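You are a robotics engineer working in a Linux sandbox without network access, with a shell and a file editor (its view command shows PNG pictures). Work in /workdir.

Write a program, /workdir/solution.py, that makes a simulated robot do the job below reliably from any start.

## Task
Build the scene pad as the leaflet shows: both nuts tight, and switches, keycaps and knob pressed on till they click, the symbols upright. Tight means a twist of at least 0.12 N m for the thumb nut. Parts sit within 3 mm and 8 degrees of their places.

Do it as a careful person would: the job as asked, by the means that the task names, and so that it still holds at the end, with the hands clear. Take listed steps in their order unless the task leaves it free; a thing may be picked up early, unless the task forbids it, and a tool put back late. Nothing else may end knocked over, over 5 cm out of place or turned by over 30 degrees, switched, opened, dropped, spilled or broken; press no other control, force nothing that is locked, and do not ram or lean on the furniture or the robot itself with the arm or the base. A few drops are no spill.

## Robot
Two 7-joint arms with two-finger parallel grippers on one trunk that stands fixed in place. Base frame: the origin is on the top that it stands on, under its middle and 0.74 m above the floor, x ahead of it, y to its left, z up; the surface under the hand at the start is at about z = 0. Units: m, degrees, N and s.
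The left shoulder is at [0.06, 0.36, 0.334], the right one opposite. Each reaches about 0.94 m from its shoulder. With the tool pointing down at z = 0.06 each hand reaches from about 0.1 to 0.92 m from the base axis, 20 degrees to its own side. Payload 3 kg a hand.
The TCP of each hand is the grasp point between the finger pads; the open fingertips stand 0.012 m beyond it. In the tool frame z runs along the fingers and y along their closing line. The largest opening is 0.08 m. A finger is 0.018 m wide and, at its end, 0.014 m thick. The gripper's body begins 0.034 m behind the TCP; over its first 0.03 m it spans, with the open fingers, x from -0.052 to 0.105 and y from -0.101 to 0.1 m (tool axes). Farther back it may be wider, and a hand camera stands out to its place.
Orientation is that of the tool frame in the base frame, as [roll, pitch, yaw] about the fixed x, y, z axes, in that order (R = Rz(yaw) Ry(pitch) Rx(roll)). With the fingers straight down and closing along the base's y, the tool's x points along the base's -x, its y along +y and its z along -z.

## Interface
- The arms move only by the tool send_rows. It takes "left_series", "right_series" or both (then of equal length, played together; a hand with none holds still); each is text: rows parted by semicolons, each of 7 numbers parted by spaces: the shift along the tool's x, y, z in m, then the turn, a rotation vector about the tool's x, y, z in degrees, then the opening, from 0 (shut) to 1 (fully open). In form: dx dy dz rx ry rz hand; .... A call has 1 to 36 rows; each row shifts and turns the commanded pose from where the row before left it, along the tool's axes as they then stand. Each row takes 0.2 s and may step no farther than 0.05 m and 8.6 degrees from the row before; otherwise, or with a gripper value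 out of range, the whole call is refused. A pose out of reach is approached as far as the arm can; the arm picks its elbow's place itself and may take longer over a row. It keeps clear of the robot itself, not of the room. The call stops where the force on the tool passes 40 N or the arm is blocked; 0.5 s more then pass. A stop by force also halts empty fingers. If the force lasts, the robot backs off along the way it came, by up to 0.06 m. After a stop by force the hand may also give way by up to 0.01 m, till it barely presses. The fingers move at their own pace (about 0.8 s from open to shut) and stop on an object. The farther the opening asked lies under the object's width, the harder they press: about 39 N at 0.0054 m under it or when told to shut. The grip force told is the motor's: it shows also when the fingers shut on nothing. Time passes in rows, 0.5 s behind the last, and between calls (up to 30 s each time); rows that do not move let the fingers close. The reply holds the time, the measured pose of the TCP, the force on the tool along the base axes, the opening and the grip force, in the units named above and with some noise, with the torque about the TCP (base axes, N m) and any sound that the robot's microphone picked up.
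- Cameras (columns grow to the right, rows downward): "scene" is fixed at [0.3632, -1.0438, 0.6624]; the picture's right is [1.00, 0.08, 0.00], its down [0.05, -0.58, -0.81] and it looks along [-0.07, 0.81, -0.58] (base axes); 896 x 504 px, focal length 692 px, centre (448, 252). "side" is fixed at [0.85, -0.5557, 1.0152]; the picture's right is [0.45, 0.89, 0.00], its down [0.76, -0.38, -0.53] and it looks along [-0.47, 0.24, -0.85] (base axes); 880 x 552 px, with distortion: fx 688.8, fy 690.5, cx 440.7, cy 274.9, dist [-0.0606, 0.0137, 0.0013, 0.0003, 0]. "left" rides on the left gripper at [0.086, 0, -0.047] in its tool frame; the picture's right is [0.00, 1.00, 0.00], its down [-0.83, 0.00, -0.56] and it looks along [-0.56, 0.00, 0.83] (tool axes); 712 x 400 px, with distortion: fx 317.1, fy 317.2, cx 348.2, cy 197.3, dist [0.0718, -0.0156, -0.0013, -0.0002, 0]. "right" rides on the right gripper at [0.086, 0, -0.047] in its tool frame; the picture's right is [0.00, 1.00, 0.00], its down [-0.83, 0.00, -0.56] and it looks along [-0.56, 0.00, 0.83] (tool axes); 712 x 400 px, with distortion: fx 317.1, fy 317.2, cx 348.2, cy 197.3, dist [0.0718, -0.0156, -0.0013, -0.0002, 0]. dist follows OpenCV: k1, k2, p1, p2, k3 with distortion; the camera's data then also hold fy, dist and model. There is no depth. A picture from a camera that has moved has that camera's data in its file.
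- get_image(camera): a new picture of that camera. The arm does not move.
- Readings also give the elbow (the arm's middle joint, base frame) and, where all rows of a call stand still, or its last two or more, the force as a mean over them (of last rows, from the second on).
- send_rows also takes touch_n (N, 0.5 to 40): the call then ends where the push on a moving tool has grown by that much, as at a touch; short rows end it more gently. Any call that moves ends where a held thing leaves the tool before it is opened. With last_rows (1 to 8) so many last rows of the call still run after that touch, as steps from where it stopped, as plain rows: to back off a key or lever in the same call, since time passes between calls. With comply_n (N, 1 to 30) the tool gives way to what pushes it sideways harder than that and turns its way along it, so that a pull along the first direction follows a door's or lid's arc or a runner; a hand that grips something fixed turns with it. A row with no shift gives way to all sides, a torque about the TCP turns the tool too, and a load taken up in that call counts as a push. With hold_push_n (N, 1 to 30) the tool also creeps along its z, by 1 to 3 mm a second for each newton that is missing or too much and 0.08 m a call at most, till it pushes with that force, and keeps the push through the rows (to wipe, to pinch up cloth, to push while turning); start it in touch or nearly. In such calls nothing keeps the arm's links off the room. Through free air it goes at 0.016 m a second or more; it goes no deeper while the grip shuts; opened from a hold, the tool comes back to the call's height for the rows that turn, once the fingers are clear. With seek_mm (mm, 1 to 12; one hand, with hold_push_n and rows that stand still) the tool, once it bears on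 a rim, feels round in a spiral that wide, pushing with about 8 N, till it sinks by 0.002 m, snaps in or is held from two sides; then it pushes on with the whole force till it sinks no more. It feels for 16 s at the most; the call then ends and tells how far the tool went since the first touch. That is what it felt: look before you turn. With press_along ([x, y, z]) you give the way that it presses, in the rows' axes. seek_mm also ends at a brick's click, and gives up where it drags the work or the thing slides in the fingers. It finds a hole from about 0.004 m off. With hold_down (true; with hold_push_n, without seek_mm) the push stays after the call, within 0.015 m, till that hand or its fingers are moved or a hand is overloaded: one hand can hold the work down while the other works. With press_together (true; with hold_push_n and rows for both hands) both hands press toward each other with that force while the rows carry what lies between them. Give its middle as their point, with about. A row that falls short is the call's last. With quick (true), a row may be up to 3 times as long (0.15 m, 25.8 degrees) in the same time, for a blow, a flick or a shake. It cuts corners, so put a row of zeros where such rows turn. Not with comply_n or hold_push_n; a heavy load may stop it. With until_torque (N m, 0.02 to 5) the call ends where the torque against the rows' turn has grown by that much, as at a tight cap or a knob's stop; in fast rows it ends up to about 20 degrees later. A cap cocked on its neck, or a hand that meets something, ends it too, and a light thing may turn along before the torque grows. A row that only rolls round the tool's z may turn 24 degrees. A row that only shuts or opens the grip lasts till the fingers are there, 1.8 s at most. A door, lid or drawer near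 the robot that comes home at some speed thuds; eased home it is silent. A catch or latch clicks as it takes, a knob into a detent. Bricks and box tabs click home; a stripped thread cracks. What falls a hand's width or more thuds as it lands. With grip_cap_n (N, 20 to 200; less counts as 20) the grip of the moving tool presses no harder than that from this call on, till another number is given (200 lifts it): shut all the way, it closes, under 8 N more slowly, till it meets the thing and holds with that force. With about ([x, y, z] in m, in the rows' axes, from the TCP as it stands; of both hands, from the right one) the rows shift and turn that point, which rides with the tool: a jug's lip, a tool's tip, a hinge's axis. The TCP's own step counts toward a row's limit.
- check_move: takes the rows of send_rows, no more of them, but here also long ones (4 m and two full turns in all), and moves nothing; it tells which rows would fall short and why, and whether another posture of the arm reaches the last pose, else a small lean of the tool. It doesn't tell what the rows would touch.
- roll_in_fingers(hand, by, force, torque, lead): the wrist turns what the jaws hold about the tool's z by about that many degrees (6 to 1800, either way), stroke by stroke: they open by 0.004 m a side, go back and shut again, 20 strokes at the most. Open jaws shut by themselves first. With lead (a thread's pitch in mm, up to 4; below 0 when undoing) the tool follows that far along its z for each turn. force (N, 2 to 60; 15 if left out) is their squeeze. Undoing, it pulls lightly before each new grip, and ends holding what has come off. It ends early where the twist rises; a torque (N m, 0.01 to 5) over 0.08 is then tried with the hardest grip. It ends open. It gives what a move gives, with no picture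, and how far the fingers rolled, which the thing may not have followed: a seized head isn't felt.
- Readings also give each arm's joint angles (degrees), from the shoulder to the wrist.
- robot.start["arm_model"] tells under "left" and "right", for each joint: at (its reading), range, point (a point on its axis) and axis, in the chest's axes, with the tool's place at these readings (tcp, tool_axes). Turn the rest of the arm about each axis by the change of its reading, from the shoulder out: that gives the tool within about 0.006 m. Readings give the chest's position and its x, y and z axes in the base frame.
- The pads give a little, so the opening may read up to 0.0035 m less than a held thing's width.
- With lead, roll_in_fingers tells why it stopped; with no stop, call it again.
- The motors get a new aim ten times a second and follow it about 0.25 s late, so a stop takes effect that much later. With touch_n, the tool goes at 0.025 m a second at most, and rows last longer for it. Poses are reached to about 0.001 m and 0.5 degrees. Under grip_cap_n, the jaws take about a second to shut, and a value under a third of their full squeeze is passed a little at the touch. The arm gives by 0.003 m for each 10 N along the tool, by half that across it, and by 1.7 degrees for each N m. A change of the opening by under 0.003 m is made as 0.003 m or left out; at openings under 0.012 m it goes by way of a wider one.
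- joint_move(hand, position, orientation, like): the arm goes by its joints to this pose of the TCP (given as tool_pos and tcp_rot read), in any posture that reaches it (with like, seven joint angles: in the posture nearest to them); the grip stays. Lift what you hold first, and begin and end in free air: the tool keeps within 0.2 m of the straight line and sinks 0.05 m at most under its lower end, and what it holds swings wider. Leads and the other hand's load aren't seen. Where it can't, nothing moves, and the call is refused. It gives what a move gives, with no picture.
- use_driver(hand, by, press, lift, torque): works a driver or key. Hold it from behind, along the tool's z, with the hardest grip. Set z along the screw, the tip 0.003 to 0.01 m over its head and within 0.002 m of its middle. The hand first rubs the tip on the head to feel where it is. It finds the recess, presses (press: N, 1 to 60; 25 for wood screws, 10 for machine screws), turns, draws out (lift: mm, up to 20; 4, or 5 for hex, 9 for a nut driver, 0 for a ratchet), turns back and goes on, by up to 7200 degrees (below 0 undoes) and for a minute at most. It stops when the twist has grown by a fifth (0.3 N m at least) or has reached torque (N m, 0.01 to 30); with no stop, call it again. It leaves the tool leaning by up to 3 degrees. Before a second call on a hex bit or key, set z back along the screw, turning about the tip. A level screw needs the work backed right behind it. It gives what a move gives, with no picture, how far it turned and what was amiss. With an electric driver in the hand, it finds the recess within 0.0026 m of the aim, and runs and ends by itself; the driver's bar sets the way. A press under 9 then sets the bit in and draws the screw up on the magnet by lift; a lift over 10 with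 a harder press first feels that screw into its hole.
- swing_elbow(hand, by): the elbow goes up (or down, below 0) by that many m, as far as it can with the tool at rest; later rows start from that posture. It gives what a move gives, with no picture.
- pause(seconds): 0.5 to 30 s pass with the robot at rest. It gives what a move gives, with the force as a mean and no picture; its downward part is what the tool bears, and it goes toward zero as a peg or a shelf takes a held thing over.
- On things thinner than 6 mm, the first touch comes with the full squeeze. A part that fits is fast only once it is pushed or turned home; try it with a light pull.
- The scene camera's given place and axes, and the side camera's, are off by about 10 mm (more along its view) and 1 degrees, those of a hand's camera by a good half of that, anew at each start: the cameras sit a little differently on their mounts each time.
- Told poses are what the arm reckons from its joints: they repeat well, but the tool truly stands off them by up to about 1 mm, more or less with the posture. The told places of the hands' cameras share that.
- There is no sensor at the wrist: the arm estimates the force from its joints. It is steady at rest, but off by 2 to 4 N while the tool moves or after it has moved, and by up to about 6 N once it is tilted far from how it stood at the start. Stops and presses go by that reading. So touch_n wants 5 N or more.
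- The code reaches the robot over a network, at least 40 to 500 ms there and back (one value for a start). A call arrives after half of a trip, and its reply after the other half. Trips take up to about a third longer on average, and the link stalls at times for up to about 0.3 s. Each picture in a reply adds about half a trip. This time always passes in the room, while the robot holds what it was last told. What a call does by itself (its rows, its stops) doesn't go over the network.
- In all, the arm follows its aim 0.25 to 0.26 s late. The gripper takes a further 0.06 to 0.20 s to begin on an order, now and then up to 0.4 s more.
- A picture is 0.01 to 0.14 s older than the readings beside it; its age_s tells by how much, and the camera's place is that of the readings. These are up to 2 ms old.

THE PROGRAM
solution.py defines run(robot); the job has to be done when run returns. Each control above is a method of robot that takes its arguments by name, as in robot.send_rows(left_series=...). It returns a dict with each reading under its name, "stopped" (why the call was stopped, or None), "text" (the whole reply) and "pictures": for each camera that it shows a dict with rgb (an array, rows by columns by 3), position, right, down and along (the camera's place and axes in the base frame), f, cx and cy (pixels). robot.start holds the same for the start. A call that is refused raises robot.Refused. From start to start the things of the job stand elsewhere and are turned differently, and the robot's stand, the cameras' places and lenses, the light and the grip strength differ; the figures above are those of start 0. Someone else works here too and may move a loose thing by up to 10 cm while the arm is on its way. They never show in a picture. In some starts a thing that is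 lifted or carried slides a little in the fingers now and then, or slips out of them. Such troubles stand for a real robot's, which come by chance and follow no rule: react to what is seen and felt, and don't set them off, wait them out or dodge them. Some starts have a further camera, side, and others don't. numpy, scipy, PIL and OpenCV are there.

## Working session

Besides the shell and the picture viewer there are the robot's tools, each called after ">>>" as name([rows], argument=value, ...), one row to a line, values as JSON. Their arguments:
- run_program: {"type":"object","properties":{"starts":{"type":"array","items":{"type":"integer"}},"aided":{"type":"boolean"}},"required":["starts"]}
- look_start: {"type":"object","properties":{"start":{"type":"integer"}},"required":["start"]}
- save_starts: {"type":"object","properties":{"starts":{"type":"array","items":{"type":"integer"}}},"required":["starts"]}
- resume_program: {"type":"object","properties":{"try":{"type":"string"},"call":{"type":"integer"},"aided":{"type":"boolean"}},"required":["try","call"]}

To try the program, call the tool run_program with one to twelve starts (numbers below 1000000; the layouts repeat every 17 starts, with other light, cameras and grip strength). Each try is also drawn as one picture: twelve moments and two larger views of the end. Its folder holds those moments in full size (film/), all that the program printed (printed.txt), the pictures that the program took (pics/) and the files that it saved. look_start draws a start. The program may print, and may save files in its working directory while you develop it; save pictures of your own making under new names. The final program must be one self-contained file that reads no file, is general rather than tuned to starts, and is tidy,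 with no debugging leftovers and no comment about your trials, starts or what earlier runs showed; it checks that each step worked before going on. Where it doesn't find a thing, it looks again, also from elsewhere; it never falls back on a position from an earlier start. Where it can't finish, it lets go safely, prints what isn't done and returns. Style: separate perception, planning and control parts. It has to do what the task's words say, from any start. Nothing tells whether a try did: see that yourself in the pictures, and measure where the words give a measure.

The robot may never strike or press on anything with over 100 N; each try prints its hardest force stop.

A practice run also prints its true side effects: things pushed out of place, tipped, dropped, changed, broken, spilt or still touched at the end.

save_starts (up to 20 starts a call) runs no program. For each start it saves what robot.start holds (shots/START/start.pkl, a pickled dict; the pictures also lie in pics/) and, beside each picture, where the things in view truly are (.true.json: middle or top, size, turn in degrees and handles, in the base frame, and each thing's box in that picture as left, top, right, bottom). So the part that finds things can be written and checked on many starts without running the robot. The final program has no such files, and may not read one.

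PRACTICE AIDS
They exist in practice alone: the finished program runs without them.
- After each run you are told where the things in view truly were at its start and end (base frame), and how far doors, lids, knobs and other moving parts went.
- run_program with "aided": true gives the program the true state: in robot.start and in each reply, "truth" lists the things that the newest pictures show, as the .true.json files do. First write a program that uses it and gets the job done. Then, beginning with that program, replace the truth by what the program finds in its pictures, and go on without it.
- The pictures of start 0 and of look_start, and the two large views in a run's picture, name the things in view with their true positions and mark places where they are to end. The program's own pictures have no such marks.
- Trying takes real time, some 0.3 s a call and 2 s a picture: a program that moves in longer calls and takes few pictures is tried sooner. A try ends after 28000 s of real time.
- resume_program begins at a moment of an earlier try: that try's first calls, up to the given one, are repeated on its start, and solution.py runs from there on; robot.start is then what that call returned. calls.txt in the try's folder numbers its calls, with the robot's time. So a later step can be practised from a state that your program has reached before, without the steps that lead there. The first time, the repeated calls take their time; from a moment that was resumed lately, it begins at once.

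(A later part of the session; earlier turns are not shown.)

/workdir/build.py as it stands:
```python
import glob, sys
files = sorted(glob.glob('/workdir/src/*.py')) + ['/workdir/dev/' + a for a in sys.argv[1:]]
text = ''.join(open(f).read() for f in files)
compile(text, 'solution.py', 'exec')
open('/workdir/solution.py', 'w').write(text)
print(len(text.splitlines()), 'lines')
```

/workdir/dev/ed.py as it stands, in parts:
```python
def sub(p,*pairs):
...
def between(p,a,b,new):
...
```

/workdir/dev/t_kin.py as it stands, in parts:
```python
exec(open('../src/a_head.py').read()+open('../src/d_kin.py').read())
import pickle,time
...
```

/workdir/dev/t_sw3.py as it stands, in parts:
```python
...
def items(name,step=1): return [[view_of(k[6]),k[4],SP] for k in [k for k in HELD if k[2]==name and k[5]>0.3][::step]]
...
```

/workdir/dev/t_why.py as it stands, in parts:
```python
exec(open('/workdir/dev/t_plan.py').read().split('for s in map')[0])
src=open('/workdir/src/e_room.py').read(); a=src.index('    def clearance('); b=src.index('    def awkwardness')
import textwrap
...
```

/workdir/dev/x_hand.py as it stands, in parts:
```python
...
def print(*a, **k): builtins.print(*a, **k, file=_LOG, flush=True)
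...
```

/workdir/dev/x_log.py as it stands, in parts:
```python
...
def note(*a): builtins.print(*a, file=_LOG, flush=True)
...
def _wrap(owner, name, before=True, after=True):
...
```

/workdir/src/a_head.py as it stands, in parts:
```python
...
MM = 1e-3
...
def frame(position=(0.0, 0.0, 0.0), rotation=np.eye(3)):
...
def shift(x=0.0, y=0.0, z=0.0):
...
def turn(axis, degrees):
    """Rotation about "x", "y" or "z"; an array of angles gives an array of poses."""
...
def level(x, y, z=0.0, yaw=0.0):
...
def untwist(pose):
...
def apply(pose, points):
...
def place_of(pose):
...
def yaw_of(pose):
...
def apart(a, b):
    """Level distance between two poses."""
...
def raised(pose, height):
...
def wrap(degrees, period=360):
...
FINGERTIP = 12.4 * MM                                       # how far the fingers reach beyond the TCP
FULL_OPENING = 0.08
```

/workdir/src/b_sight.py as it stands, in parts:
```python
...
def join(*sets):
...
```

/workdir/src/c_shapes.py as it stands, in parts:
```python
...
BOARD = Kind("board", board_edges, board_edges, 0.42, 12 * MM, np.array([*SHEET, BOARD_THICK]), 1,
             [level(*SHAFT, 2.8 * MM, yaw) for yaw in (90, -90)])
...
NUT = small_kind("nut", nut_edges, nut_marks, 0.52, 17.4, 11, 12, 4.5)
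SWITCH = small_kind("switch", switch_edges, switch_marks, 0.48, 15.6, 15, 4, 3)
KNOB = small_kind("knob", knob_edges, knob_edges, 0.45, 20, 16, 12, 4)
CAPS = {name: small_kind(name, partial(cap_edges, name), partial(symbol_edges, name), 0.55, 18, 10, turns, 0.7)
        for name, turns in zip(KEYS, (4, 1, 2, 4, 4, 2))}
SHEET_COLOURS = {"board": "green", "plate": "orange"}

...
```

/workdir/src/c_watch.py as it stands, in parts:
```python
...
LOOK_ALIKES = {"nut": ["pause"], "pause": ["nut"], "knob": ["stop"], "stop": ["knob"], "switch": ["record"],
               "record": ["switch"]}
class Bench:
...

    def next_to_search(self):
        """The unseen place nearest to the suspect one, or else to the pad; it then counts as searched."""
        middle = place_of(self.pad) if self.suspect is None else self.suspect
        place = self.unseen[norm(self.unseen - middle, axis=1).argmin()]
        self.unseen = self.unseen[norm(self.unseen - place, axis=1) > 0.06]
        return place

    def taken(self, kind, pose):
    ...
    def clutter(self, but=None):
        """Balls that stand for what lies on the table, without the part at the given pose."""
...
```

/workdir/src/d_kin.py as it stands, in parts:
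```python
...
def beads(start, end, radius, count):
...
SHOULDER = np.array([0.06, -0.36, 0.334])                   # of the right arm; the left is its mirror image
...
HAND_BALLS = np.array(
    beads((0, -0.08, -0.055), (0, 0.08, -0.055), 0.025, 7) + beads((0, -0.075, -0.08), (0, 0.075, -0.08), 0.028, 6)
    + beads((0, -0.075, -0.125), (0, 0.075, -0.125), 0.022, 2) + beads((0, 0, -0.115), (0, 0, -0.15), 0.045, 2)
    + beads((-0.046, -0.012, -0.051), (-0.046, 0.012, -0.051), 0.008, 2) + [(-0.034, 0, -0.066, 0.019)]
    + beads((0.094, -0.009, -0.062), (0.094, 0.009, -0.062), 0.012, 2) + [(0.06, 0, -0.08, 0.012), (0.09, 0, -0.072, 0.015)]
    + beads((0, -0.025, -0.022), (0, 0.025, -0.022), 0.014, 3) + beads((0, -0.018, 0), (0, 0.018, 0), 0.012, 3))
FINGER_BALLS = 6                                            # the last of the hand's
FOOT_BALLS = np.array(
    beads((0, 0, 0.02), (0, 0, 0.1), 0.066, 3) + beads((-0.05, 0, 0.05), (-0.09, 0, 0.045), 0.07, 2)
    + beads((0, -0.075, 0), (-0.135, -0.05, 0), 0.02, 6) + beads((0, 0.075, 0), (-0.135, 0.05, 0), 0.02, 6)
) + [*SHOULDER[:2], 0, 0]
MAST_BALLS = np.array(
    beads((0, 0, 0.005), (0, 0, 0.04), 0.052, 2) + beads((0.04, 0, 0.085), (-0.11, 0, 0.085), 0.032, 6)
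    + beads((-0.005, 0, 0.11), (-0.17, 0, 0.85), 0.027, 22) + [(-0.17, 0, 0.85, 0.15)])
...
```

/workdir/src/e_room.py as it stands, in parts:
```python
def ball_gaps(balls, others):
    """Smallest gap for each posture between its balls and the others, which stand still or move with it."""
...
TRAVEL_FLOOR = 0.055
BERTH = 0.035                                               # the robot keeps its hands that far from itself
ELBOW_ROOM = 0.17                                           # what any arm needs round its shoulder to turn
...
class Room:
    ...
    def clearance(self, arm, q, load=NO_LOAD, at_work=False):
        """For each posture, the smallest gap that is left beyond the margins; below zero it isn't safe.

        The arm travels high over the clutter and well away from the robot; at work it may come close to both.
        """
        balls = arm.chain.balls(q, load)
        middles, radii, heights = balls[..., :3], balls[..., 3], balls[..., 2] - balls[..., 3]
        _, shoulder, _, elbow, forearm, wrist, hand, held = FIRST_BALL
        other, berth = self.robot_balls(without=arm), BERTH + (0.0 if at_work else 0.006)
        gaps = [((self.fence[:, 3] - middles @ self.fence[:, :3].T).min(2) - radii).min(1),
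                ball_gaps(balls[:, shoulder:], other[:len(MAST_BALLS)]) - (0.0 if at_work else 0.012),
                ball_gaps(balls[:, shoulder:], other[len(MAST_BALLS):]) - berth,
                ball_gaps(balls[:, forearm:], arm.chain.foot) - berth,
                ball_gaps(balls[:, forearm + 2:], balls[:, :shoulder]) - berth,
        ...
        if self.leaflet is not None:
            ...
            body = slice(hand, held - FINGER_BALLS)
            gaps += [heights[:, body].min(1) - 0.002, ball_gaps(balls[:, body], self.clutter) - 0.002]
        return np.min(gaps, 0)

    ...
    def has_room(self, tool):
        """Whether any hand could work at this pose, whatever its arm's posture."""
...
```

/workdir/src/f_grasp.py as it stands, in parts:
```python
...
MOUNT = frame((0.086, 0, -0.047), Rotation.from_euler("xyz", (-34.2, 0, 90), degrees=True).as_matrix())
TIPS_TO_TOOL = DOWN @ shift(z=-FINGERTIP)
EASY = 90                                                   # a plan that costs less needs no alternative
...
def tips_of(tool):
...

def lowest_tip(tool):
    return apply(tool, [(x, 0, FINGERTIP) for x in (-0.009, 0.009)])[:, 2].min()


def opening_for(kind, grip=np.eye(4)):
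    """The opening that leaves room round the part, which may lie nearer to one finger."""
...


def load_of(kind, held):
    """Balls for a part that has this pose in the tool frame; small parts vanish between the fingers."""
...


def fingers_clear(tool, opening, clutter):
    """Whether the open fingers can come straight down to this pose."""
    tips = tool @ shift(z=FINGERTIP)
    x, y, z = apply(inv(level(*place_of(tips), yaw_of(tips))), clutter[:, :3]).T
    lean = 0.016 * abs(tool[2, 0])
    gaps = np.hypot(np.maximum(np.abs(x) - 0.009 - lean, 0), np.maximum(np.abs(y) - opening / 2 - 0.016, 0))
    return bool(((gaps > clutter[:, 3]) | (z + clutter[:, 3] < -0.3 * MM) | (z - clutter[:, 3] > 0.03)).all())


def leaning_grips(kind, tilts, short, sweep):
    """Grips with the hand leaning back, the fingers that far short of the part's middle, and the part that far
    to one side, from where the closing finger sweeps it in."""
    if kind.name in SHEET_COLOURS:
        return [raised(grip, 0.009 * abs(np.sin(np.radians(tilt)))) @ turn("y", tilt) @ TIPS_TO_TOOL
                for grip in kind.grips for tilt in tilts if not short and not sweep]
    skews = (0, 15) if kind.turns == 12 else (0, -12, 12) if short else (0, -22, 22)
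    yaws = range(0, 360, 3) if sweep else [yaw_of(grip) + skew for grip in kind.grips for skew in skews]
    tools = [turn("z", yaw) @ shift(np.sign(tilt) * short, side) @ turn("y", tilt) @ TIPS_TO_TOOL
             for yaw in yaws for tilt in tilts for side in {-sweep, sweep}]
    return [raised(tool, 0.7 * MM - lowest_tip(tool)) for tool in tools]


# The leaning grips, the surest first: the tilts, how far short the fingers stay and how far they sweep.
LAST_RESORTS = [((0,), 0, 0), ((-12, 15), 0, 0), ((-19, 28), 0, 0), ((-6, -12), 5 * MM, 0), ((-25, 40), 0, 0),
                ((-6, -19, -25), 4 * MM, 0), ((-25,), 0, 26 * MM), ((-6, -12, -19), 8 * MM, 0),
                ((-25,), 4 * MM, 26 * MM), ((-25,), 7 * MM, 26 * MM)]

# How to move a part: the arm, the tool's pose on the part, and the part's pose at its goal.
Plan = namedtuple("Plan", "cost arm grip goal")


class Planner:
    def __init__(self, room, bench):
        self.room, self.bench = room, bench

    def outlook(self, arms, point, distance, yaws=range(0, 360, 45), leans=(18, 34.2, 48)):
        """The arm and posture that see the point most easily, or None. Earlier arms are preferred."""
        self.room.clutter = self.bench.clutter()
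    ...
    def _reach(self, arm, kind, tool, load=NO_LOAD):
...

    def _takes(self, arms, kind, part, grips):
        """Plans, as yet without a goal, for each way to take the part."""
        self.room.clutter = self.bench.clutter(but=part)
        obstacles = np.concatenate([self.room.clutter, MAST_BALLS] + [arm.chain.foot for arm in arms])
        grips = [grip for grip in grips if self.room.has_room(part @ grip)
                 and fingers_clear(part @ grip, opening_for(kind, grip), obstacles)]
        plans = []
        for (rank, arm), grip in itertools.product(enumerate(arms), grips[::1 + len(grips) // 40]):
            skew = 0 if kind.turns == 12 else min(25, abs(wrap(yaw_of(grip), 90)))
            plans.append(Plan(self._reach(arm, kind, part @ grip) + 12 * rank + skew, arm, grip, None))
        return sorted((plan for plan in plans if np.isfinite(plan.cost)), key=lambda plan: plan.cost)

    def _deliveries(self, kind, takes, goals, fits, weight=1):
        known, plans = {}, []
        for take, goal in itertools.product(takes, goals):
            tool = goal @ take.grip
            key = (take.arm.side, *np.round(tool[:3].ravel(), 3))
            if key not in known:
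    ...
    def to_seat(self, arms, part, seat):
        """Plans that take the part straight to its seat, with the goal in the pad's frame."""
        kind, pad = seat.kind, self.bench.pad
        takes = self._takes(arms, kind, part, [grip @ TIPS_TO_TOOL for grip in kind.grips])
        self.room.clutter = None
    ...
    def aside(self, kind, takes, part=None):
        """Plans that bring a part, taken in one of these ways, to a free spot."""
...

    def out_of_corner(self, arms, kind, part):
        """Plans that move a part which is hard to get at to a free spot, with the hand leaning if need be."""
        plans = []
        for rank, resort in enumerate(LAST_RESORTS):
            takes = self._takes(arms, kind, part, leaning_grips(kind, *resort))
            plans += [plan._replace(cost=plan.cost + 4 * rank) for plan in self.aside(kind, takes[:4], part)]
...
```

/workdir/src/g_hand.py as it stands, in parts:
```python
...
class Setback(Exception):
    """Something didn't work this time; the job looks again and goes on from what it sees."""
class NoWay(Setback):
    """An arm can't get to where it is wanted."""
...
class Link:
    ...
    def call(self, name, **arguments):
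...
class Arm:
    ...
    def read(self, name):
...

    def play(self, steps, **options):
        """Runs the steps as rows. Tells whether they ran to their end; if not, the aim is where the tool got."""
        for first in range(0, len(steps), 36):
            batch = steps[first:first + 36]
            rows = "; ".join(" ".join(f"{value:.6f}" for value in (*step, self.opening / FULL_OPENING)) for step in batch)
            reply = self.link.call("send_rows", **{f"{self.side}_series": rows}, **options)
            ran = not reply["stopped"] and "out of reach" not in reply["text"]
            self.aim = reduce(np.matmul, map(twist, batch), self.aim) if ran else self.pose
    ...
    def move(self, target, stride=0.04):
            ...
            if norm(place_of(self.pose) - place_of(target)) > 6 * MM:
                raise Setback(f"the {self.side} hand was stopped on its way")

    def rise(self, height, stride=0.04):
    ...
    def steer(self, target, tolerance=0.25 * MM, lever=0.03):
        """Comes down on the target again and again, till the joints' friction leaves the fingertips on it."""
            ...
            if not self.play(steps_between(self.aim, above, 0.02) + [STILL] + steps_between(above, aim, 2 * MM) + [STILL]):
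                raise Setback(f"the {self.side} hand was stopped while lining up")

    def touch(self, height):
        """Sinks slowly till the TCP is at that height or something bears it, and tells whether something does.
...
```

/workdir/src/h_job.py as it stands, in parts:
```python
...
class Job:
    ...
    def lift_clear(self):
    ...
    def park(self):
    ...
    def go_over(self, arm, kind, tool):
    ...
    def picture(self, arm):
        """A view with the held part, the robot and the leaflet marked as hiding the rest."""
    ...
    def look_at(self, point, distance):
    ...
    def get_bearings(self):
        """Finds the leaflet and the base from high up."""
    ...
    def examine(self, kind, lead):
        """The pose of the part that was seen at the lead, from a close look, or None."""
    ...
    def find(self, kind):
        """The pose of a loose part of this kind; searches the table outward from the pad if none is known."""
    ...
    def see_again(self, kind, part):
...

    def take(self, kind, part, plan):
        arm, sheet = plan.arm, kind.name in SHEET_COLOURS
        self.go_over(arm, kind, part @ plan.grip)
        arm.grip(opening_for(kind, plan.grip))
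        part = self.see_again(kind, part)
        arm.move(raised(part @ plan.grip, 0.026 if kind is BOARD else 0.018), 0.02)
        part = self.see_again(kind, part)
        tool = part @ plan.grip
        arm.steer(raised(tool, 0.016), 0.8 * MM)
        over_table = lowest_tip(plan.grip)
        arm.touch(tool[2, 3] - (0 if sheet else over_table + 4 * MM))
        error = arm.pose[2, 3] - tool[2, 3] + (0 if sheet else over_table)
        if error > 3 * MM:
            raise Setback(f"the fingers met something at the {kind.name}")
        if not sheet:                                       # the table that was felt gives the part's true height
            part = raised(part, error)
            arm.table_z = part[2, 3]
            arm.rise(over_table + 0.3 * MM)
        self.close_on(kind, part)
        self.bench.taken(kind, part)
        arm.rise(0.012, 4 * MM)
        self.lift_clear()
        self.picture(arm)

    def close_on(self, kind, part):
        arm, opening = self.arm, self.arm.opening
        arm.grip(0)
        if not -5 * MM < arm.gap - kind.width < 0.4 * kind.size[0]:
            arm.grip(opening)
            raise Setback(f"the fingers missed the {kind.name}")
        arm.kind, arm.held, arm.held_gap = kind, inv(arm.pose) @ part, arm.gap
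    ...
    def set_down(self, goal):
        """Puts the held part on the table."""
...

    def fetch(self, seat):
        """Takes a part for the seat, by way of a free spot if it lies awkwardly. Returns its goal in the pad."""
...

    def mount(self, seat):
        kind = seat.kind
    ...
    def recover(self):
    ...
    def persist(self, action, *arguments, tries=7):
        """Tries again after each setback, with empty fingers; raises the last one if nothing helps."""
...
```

```bash
cd /workdir; cat > /tmp/e.py <<'E'
exec(open('/workdir/dev/ed.py').read())
sub('c_shapes.py','knob_edges, knob_edges, 0.45, 20','knob_edges, knob_edges, 0.42, 20')
between('d_kin.py','FOOT_BALLS = np.array(','MAST_BALLS = ','''FOOT_BALLS = np.array(
    beads((0, 0, 0.005), (0, 0, 0.089), 0.0688, 4) + [(0, 0, 0.134, 0.0665)] + beads((-0.054, 0, 0.081), (-0.069, 0, 0.049), 0.064, 2)
    + beads((-0.003, -0.0685, 0), (-0.135, -0.046, 0), 0.0143, 8) + beads((-0.003, 0.0685, 0), (-0.135, 0.046, 0), 0.0143, 8)
) + [*SHOULDER[:2], 0, 0]
''')
sub('e_room.py','BERTH = 0.035                                               # the robot keeps its hands that far from itself',
'BERTH = 0.032                                               # the robot keeps its hands at least that far from itself',
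'(0.0 if at_work else 0.006)','(0.0 if at_work else 0.009)',
'''gaps += [heights[:, body].min(1) - 0.002, ball_gaps(balls[:, body], self.clutter) - 0.002]''','''gaps.append(ball_gaps(balls[:, body], self.clutter) - 0.002)''')
between('f_grasp.py','def lowest_tip(tool):','def opening_for','''def lowest_point(tool):
    """Height of the fingertips, or of the hand's body if that is lower."""
    balls = np.r_[HAND_BALLS[:-FINGER_BALLS], [(x, 0, FINGERTIP, 0) for x in (-0.009, 0.009)]]
    return (apply(tool, balls[:, :3])[:, 2] - balls[:, 3]).min()


''')
between('f_grasp.py','def opening_for','def load_of','''def opening_for(kind):
    return min(FULL_OPENING, kind.width + 0.012)


''')
between('f_grasp.py','def fingers_clear','# How to move a part','''def fingers_clear(tool, opening, clutter):
    """Whether the open fingers can come straight down to this pose."""
    tips = tool @ shift(z=FINGERTIP)
    x, y, z = apply(inv(level(*place_of(tips), yaw_of(tips))), clutter[:, :3]).T
    lean = 0.016 * tool[2, 0] / tool[2, 2]
    along = np.maximum(np.abs(x - lean / 2) - 0.009 - abs(lean) / 2, 0)
    gaps = np.hypot(along, np.maximum(np.abs(y) - opening / 2 - 0.016, 0))
    return bool(((gaps > clutter[:, 3]) | (z + clutter[:, 3] < lowest_point(tool) - tips[2, 3] - 0.3 * MM)
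                 | (z - clutter[:, 3] > 0.03)).all())


# Ways to get at a part in a corner, with their risks: how the hand leans, how far the fingers reach past the
# part's middle (mm), and how askew they close on a square part.
TILTS = {0: 0, -12: 4, 15: 4, -22: 9, 30: 8, -33: 16, 43: 14, 50: 20, 55: 30}
BITES = {9: 0, 4: 5, 1: 15, -2: 35, -4: 55}
SKEWS = {0: 0, -11: 8, 11: 8, -22: 22, 22: 22}


def leaning_grips(kind):
    """Pairs of a risk and a grip, the surest first."""
    if kind.name in SHEET_COLOURS:
        return [(risk, raised(grip, 0.009 * abs(np.sin(np.radians(tilt)))) @ turn("y", tilt) @ TIPS_TO_TOOL)
                for tilt, risk in TILTS.items() for grip in kind.grips]
    grips, round_part = [], kind.turns == 12
    for tilt, bite, skew in itertools.product(TILTS, BITES, (0, 15) if round_part else SKEWS):
        tool = turn("y", tilt) @ TIPS_TO_TOOL
        tool = raised(tool, 0.7 * MM - lowest_point(tool))
        angle = np.radians(abs(tilt)) + 1e-6
        ahead = min(0.009 * np.cos(angle), (0.6 * kind.size[2] - tips_of(tool)[2]) / np.tan(angle))
        risk = TILTS[tilt] + BITES[bite] + (0 if round_part else SKEWS[skew])
        if bite > 0 or not round_part:
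            grips += [(risk, turn("z", yaw_of(grip) + skew) @ shift(np.copysign(1, tilt) * (ahead - bite * MM)) @ tool)
                      for grip in kind.grips]
    return sorted(grips, key=lambda pair: pair[0])


''')
sub('f_grasp.py','''        self.room, self.bench = room, bench
''','''        self.room, self.bench = room, bench
        self.failed = []                                    # arms, with the poses at which they couldn't take a part
''')
between('f_grasp.py','    def _takes(','    def _deliveries','''    def _takes(self, arms, kind, part, grips):
        """Plans, as yet without a goal, for the first few of the grips (with their risks) that can be made."""
        self.room.clutter = self.bench.clutter(but=part)
        obstacles = np.concatenate([self.room.clutter, MAST_BALLS] + [arm.chain.foot for arm in arms])
        plans = []
        for risk, grip in grips:
            tool = part @ grip
            if len(plans) >= 24 or not (self.room.has_room(tool) and fingers_clear(tool, opening_for(kind), obstacles)):
                continue
            for rank, arm in enumerate(arms):
                if not any(other is arm and np.abs(untwist(inv(pose) @ tool) / ([MM] * 3 + [2] * 3)).max() < 2
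                           for other, pose in self.failed):
                    plans.append(Plan(self._reach(arm, kind, tool) + 12 * rank + risk, arm, grip, None))
            plans = [plan for plan in plans if np.isfinite(plan.cost)]
        return sorted(plans, key=lambda plan: plan.cost)

''')
sub('f_grasp.py','[grip @ TIPS_TO_TOOL for grip in kind.grips])','[(0, grip @ TIPS_TO_TOOL) for grip in kind.grips])')
between('f_grasp.py','    def out_of_corner',None,'''    def out_of_corner(self, arms, kind, part):
        """Plans that move a part which is hard to get at to a free spot, with the hand leaning if need be."""
        takes = self._takes(arms, kind, part, leaning_grips(kind))
        return next(filter(None, (self.aside(kind, takes[k:k + 4], part) for k in range(0, len(takes), 4))), [])
''')
sub('g_hand.py','''    def play(self, steps, **options):
''','''    def rows(self, steps):
        rows = (" ".join(f"{value:.6f}" for value in (*step, self.opening / FULL_OPENING)) for step in steps)
        return {f"{self.side}_series": "; ".join(rows)}

    def can_reach(self, *poses):
        """Asks the robot whether the tool would get to these poses, one after the other."""
        steps = [untwist(inv(a) @ b) for a, b in zip((self.aim, *poses), poses)]
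        return "fall short" not in self.link.robot.check_move(**self.rows(steps))["text"]

    def play(self, steps, **options):
''','''            rows = "; ".join(" ".join(f"{value:.6f}" for value in (*step, self.opening / FULL_OPENING)) for step in batch)
            reply = self.link.call("send_rows", **{f"{self.side}_series": rows}, **options)
''','''            reply = self.link.call("send_rows", **self.rows(batch), **options)
''','''raise Setback(f"the {self.side} hand was stopped on its way")''','''raise NoWay(f"the {self.side} hand was stopped on its way")''',
'''raise Setback(f"the {self.side} hand was stopped while lining up")''','''raise NoWay(f"the {self.side} hand was stopped while lining up")''')
between('h_job.py','    def take(self','    def close_on','''    def take(self, kind, part, plan):
        arm, sheet = plan.arm, kind.name in SHEET_COLOURS
        self.go_over(arm, kind, part @ plan.grip)
        arm.grip(opening_for(kind))
        part = self.see_again(kind, part)
        near = raised(part @ plan.grip, max(0.026 if kind is BOARD else 0.018, 0.06 - (plan.grip @ MOUNT)[2, 3]))
        if not arm.can_reach(near, part @ plan.grip):
            raise NoWay(f"the {arm.side} hand can't get at the {kind.name} this way")
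        arm.move(near, 0.02)
        part = self.see_again(kind, part)
        tool = part @ plan.grip
        arm.move(raised(tool, 0.018), 0.02)
        arm.steer(raised(tool, 0.016), 0.8 * MM)
        over_table = lowest_point(plan.grip)
        arm.touch(tool[2, 3] - (0 if sheet else over_table + 4 * MM))
        error = arm.pose[2, 3] - tool[2, 3] + (0 if sheet else over_table)
        if error > 3 * MM:
            raise NoWay(f"the fingers met something at the {kind.name}")
        if not sheet:                                       # the table that was felt gives the part's true height
            part = raised(part, error)
            arm.table_z = part[2, 3]
            arm.rise(over_table + 0.3 * MM)
        self.close_on(kind, part)
        self.bench.taken(kind, part)
        arm.rise(0.012, 4 * MM)
        self.lift_clear()
        self.picture(arm)

''')
sub('h_job.py','raise Setback(f"the fingers missed the {kind.name}")','raise NoWay(f"the fingers missed the {kind.name}")')
between('h_job.py','    def fetch(self','    def mount(','''    def try_to_take(self, kind, part, plan):
        """Tells whether the part was taken; a way that doesn't work isn't planned again."""
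        try:
            self.take(kind, part, plan)
        except NoWay as setback:
            if self.arm.kind:
                raise
            print(f"Trying another way, as {setback}.")
            self.planner.failed.append((plan.arm, part @ plan.grip))
        return self.arm.kind is not None

    def move_aside(self, kind, part, plans):
        if self.try_to_take(kind, part, plans[0]):
            self.set_down(plans[0].goal)

    def make_room(self, part):
        """Moves the nearest loose part that can be taken away from this one."""
        for kind, lead in self.bench.neighbours(part):
            neighbour = self.examine(kind, lead)
            plans = [] if neighbour is None else self.planner.out_of_corner(self.arms, kind, neighbour)
            if plans:
                return self.move_aside(kind, neighbour, plans)
        self.planner.failed.clear()
        raise Setback("a part lies out of reach")

    def fetch(self, seat):
        """Takes a part for the seat, by way of a free spot if it lies awkwardly. Returns its goal in the pad."""
        kind = seat.kind
        for attempt in range(12):
            part = self.find(kind)
            direct = self.planner.to_seat(self.arms, part, seat)
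            cost = direct[0].cost if direct else np.inf
            detours = self.planner.out_of_corner(self.arms, kind, part) if cost > EASY + 20 * attempt else []
            if detours and detours[0].cost < cost - 15:
                self.move_aside(kind, part, detours)
            elif direct:
                fair = [plan for plan in direct if plan.cost < cost + 40]
                plan = fair[self.setbacks % len(fair)]
                if self.try_to_take(kind, part, plan):
                    return plan.goal
            else:
                self.make_room(part)
        raise Setback(f"the {kind.name} couldn't be taken")

''')
sub('c_shapes.py','SHEET_COLOURS = {','SMALL_KINDS = {kind.name: kind for kind in (NUT, SWITCH, KNOB, *CAPS.values())}\nSHEET_COLOURS = {')
sub('c_watch.py','''    def next_to_search(self):''','''    def neighbours(self, part):
        """Kinds and rough poses of the small parts that lie close to this one, the nearest first."""
        others = sorted(((SMALL_KINDS[blob.name], frame(blob.place)) for blob in self.blobs), key=lambda pair: apart(pair[1], part))
        return [(kind, pose) for kind, pose in others if 0.015 < apart(pose, part) < 0.13]

    def next_to_search(self):''')
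E
python /tmp/e.py; grep -n "lowest_tip\|opening_for(kind, \|choose" src/*.py; sed -i 's/lowest_tip/lowest_point/' dev/t_plan.py; (python dev/t_plan.py 2 3 5 6 7 9 1 12 > tmp/p1.txt 2>&1 & python dev/t_plan.py 10 14 15 16 0 4 8 11 13 > tmp/p2.txt 2>&1; wait); cat tmp/p1.txt tmp/p2.txt
```

```text
2 14 {'left': 11, 'right': 0} record(153,-262) -->52 l t-33 k-0 o8; play(324,-429) 171->35 l t-12 k0 o0; plus(225,-484) 248->60 r t30 k-0 o8 6s
3 14 {'left': 8, 'right': 0} nut(247,-239) -->NONE; nut(75,-45) -->73 l t43 k-45 o9; switch(312,-197) -->NONE; switch(317,-126) -->65 l t-0 k11 o11; switch(185,-381) -->115 l t50 k-11 o3; record(245,-475) 159->58 r t30 k0 o8 3s
5 14 {'left': 7, 'right': 0} nut(180,123) 96->37 r t-0 k30 o0; switch(199,-380) -->65 l t-22 k-11 o4; switch(352,-444) 223->57 r t15 k0 o0; play(108,-483) -->77 r t50 k0 o5; pause(243,-407) 279->35 l t30 k-0 o8; stop(245,-512) 246->51 r t30 k0 o8; plus(443,-495) 187->43 r t15 k-0 o0 7s
6 14 {'left': 2, 'right': 0} nut(347,-540) 170->52 r t-0 k0 o0; switch(203,-414) -->98 r t43 k0 o7; switch(376,-432) 200->46 r t15 k-0 o0; switch(306,-518) 234->49 r t15 k0 o0; switch(94,-468) -->132 r t55 k0 o5; switch(402,-535) 179->41 r t15 k0 o0; switch(456,-507) 178->41 r t15 k0 o0; record(240,-543) 242->62 r t15 k-0 o0; play(158,-588) 246->50 r t30 k0 o8; pause(331,-408) 244->32 l t15 k-0 o0; plus(186,-295) -->48 l t-22 k-0 o1; minus(272,-418) 259->66 r t30 k-0 o8 13s
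7 14 {'left': 9, 'right': 2} switch(282,-398) 154->31 l t15 k0 o0; pause(128,-251) -->60 l t-33 k0 o3; minus(452,-176) -->45 l t-12 k-11 o5 8s
9 12 {'left': 9, 'right': 1} switch(57,-205) -->59 l t-22 k11 o1; switch(131,-264) -->85 l t-33 k-11 o1 5s
1 13 {'left': 0, 'right': 11} minus(198,303) -->54 r t-12 k0 o5; knob(63,52) -->67 r t43 k-0 o6 4s
12 14 {'left': 10, 'right': 0} nut(259,-267) 91->22 l t-0 k30 o0; nut(204,-306) -->35 l t-12 k30 o0; switch(65,52) -->105 r t43 k0 o7; switch(38,-199) -->60 l t-22 k0 o1 5s
10 14 {'left': 8, 'right': 1} nut(27,-161) 97->71 l t-0 k15 o0; switch(48,73) -->50 r t30 k-0 o3; switch(400,72) -->46 l t30 k0 o3; switch(131,-271) -->95 l t-33 k0 o4; pause(238,-371) -->43 l t30 k0 o8 8s
14 14 {'left': 9, 'right': 0} switch(75,-211) -->45 l t-12 k0 o0; play(432,-392) 112->42 r t15 k0 o0; stop(114,-255) -->88 l t-33 k-0 o0; plus(354,-468) 197->47 r t15 k0 o0; knob(261,-461) 246->109 r t-0 k45 o0 5s
15 14 {'left': 0, 'right': 11} nut(60,235) -->80 l t50 k15 o2; play(20,111) -->63 r t15 k0 o0; minus(97,7) -->48 l t30 k11 o3 6s
16 14 {'left': 5, 'right': 0} nut(94,-215) -->36 l t-12 k0 o5; switch(346,-264) -->NONE; switch(151,-220) -->27 l t-12 k-0 o0; switch(230,-383) -->29 l t30 k-0 o2; record(144,-265) -->75 l t-22 k0 o4; play(368,-471) 191->43 r t15 k0 o0; stop(203,-349) -->47 l t-33 k-0 o8; plus(217,-571) 243->55 r t15 k0 o0; knob(417,-532) 168->39 r t-0 k-15 o0 8s
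0 14 {'left': 8, 'right': 0} switch(258,-416) 240->54 l t15 k0 o0; switch(395,-420) 170->43 r t15 k0 o0; record(217,-465) 256->69 r t30 k0 o8; play(550,-365) 159->39 r t-0 k0 o0; pause(492,-407) 147->38 r t15 k0 o0; plus(347,-402) 238->28 l t15 k0 o0 8s
4 14 {'left': 4, 'right': 0} nut(193,-426) -->63 r t43 k-15 o9; nut(431,-505) 176->40 r t-0 k30 o0; switch(292,-412) 244->39 l t15 k0 o0; switch(320,-452) 241->55 r t15 k-0 o0; switch(427,-449) 182->42 r t15 k-0 o0; switch(122,-575) 251->56 r t30 k-0 o2; record(239,-386) -->43 l t-12 k0 o0; play(377,-475) 192->46 r t15 k-0 o0; stop(369,-382) 212->30 l t15 k0 o0; minus(293,-530) 251->61 r t15 k0 o0 10s
8 14 {'left': 0, 'right': 10} switch(72,78) -->44 r t15 k0 o5; switch(117,13) -->35 l t30 k0 o2; play(-31,104) 155->78 r t30 k11 o8; pause(129,-65) -->28 l t30 k-0 o8 5s
11 14 {'left': 8, 'right': 0} nut(258,-460) 240->110 r t-0 k-30 o0; switch(373,-375) 194->27 l t-12 k0 o0; switch(544,-282) 164->25 l t-12 k0 o0; switch(458,-472) 165->38 r t-0 k-0 o0; record(409,-477) 169->41 r t-0 k0 o0; pause(491,-408) 153->38 r t-0 k-0 o0 5s
13 14 {'left': 6, 'right': 0} nut(229,-507) 235->111 r t-0 k-15 o0; switch(238,-378) -->52 l t-12 k-11 o5; switch(295,-446) 241->66 r t15 k-0 o0; switch(185,-475) -->55 r t43 k0 o7; switch(319,-557) 203->47 r t15 k0 o0; switch(111,-593) 245->72 r t30 k0 o2; stop(435,-190) -->47 l t-12 k-11 o0; plus(345,-445) 235->54 r t15 k0 o0 8s
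```

```bash
cd /workdir; cat > dev/q2.py <<'E'

for _n in 'try_to_take move_aside make_room'.split(): _wrap(Job, _n)
def _build(self):
    self.get_bearings()
    for arm in self.room.arms:
        self.persist(self.calibrate, arm, tries=3)
    way = -np.sign(self.bench.leaflet[1, 3])
    def hard(p): return min(norm(p[:2] - (0.06, 0.36)), norm(p[:2] - (0.06, -0.36)), norm(p[:2]) + 0.05)
    for p in ((0.2, 0.36), (0.1, 0.22), (0.1, 0.5), (0.2, -0.36), (0.1, -0.22), (0.1, -0.5), (0.1, 0.05), (0.1, -0.05)):
        if len(self.bench.unseen) and norm(self.bench.unseen[:, :2] - p, axis=1).min() < 0.05:
            self.look_at(np.r_[p, 0], 0.3)
    todo = sorted([b for b in self.bench.blobs if hard(b.place) < 0.145], key=lambda b: hard(b.place))
    note('TODO', [(b.name, np.round(b.place * 1e3)) for b in todo])
    for b in todo[:3]:
        for attempt in range(6):
            try:
                self.recover()
                for name in [b.name] + LOOK_ALIKES.get(b.name, []):
                    kind = SMALL_KINDS[name]; part = self.examine(kind, frame(b.place))
                    if part is not None: break
                if part is None: print('gone', b.name, np.round(b.place[:2] * 1e3), attempt); break
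                plans = self.planner.out_of_corner(self.arms, kind, part)
                if not plans:
                    print('NO PLAN', b.name, np.round(b.place[:2] * 1e3)); self.make_room(part); continue
                g = plans[0].grip
                print(kind.name, np.round(place_of(part)[:2] * 1e3), 'r %.0f' % (1e3 * hard(place_of(part))), plans[0].arm.side, 'tilt %.0f' % np.degrees(np.arcsin(g[2, 0])), 'skew %.0f' % wrap(yaw_of(g), 90), 'off %.1f' % (1e3 * norm(tips_of(g)[:2])))
                if self.try_to_take(kind, part, plans[0]):
                    self.set_down(plans[0].goal)
                    again = self.examine(kind, plans[0].goal)
                    print('  moved', None if again is None else np.round(untwist(inv(plans[0].goal) @ again)[[0, 1, 5]] * [1e3, 1e3, 1], 1)); break
            except Setback as e: print('Setback', e)
Job.build = _build
def _finish(self):
    with suppress(Setback): self.recover(); self.park()
Job.finish = _finish
E
python build.py show.py x_log.py q2.py; python -c "import solution"; rm -f log.txt
```

```text
2218 lines
```

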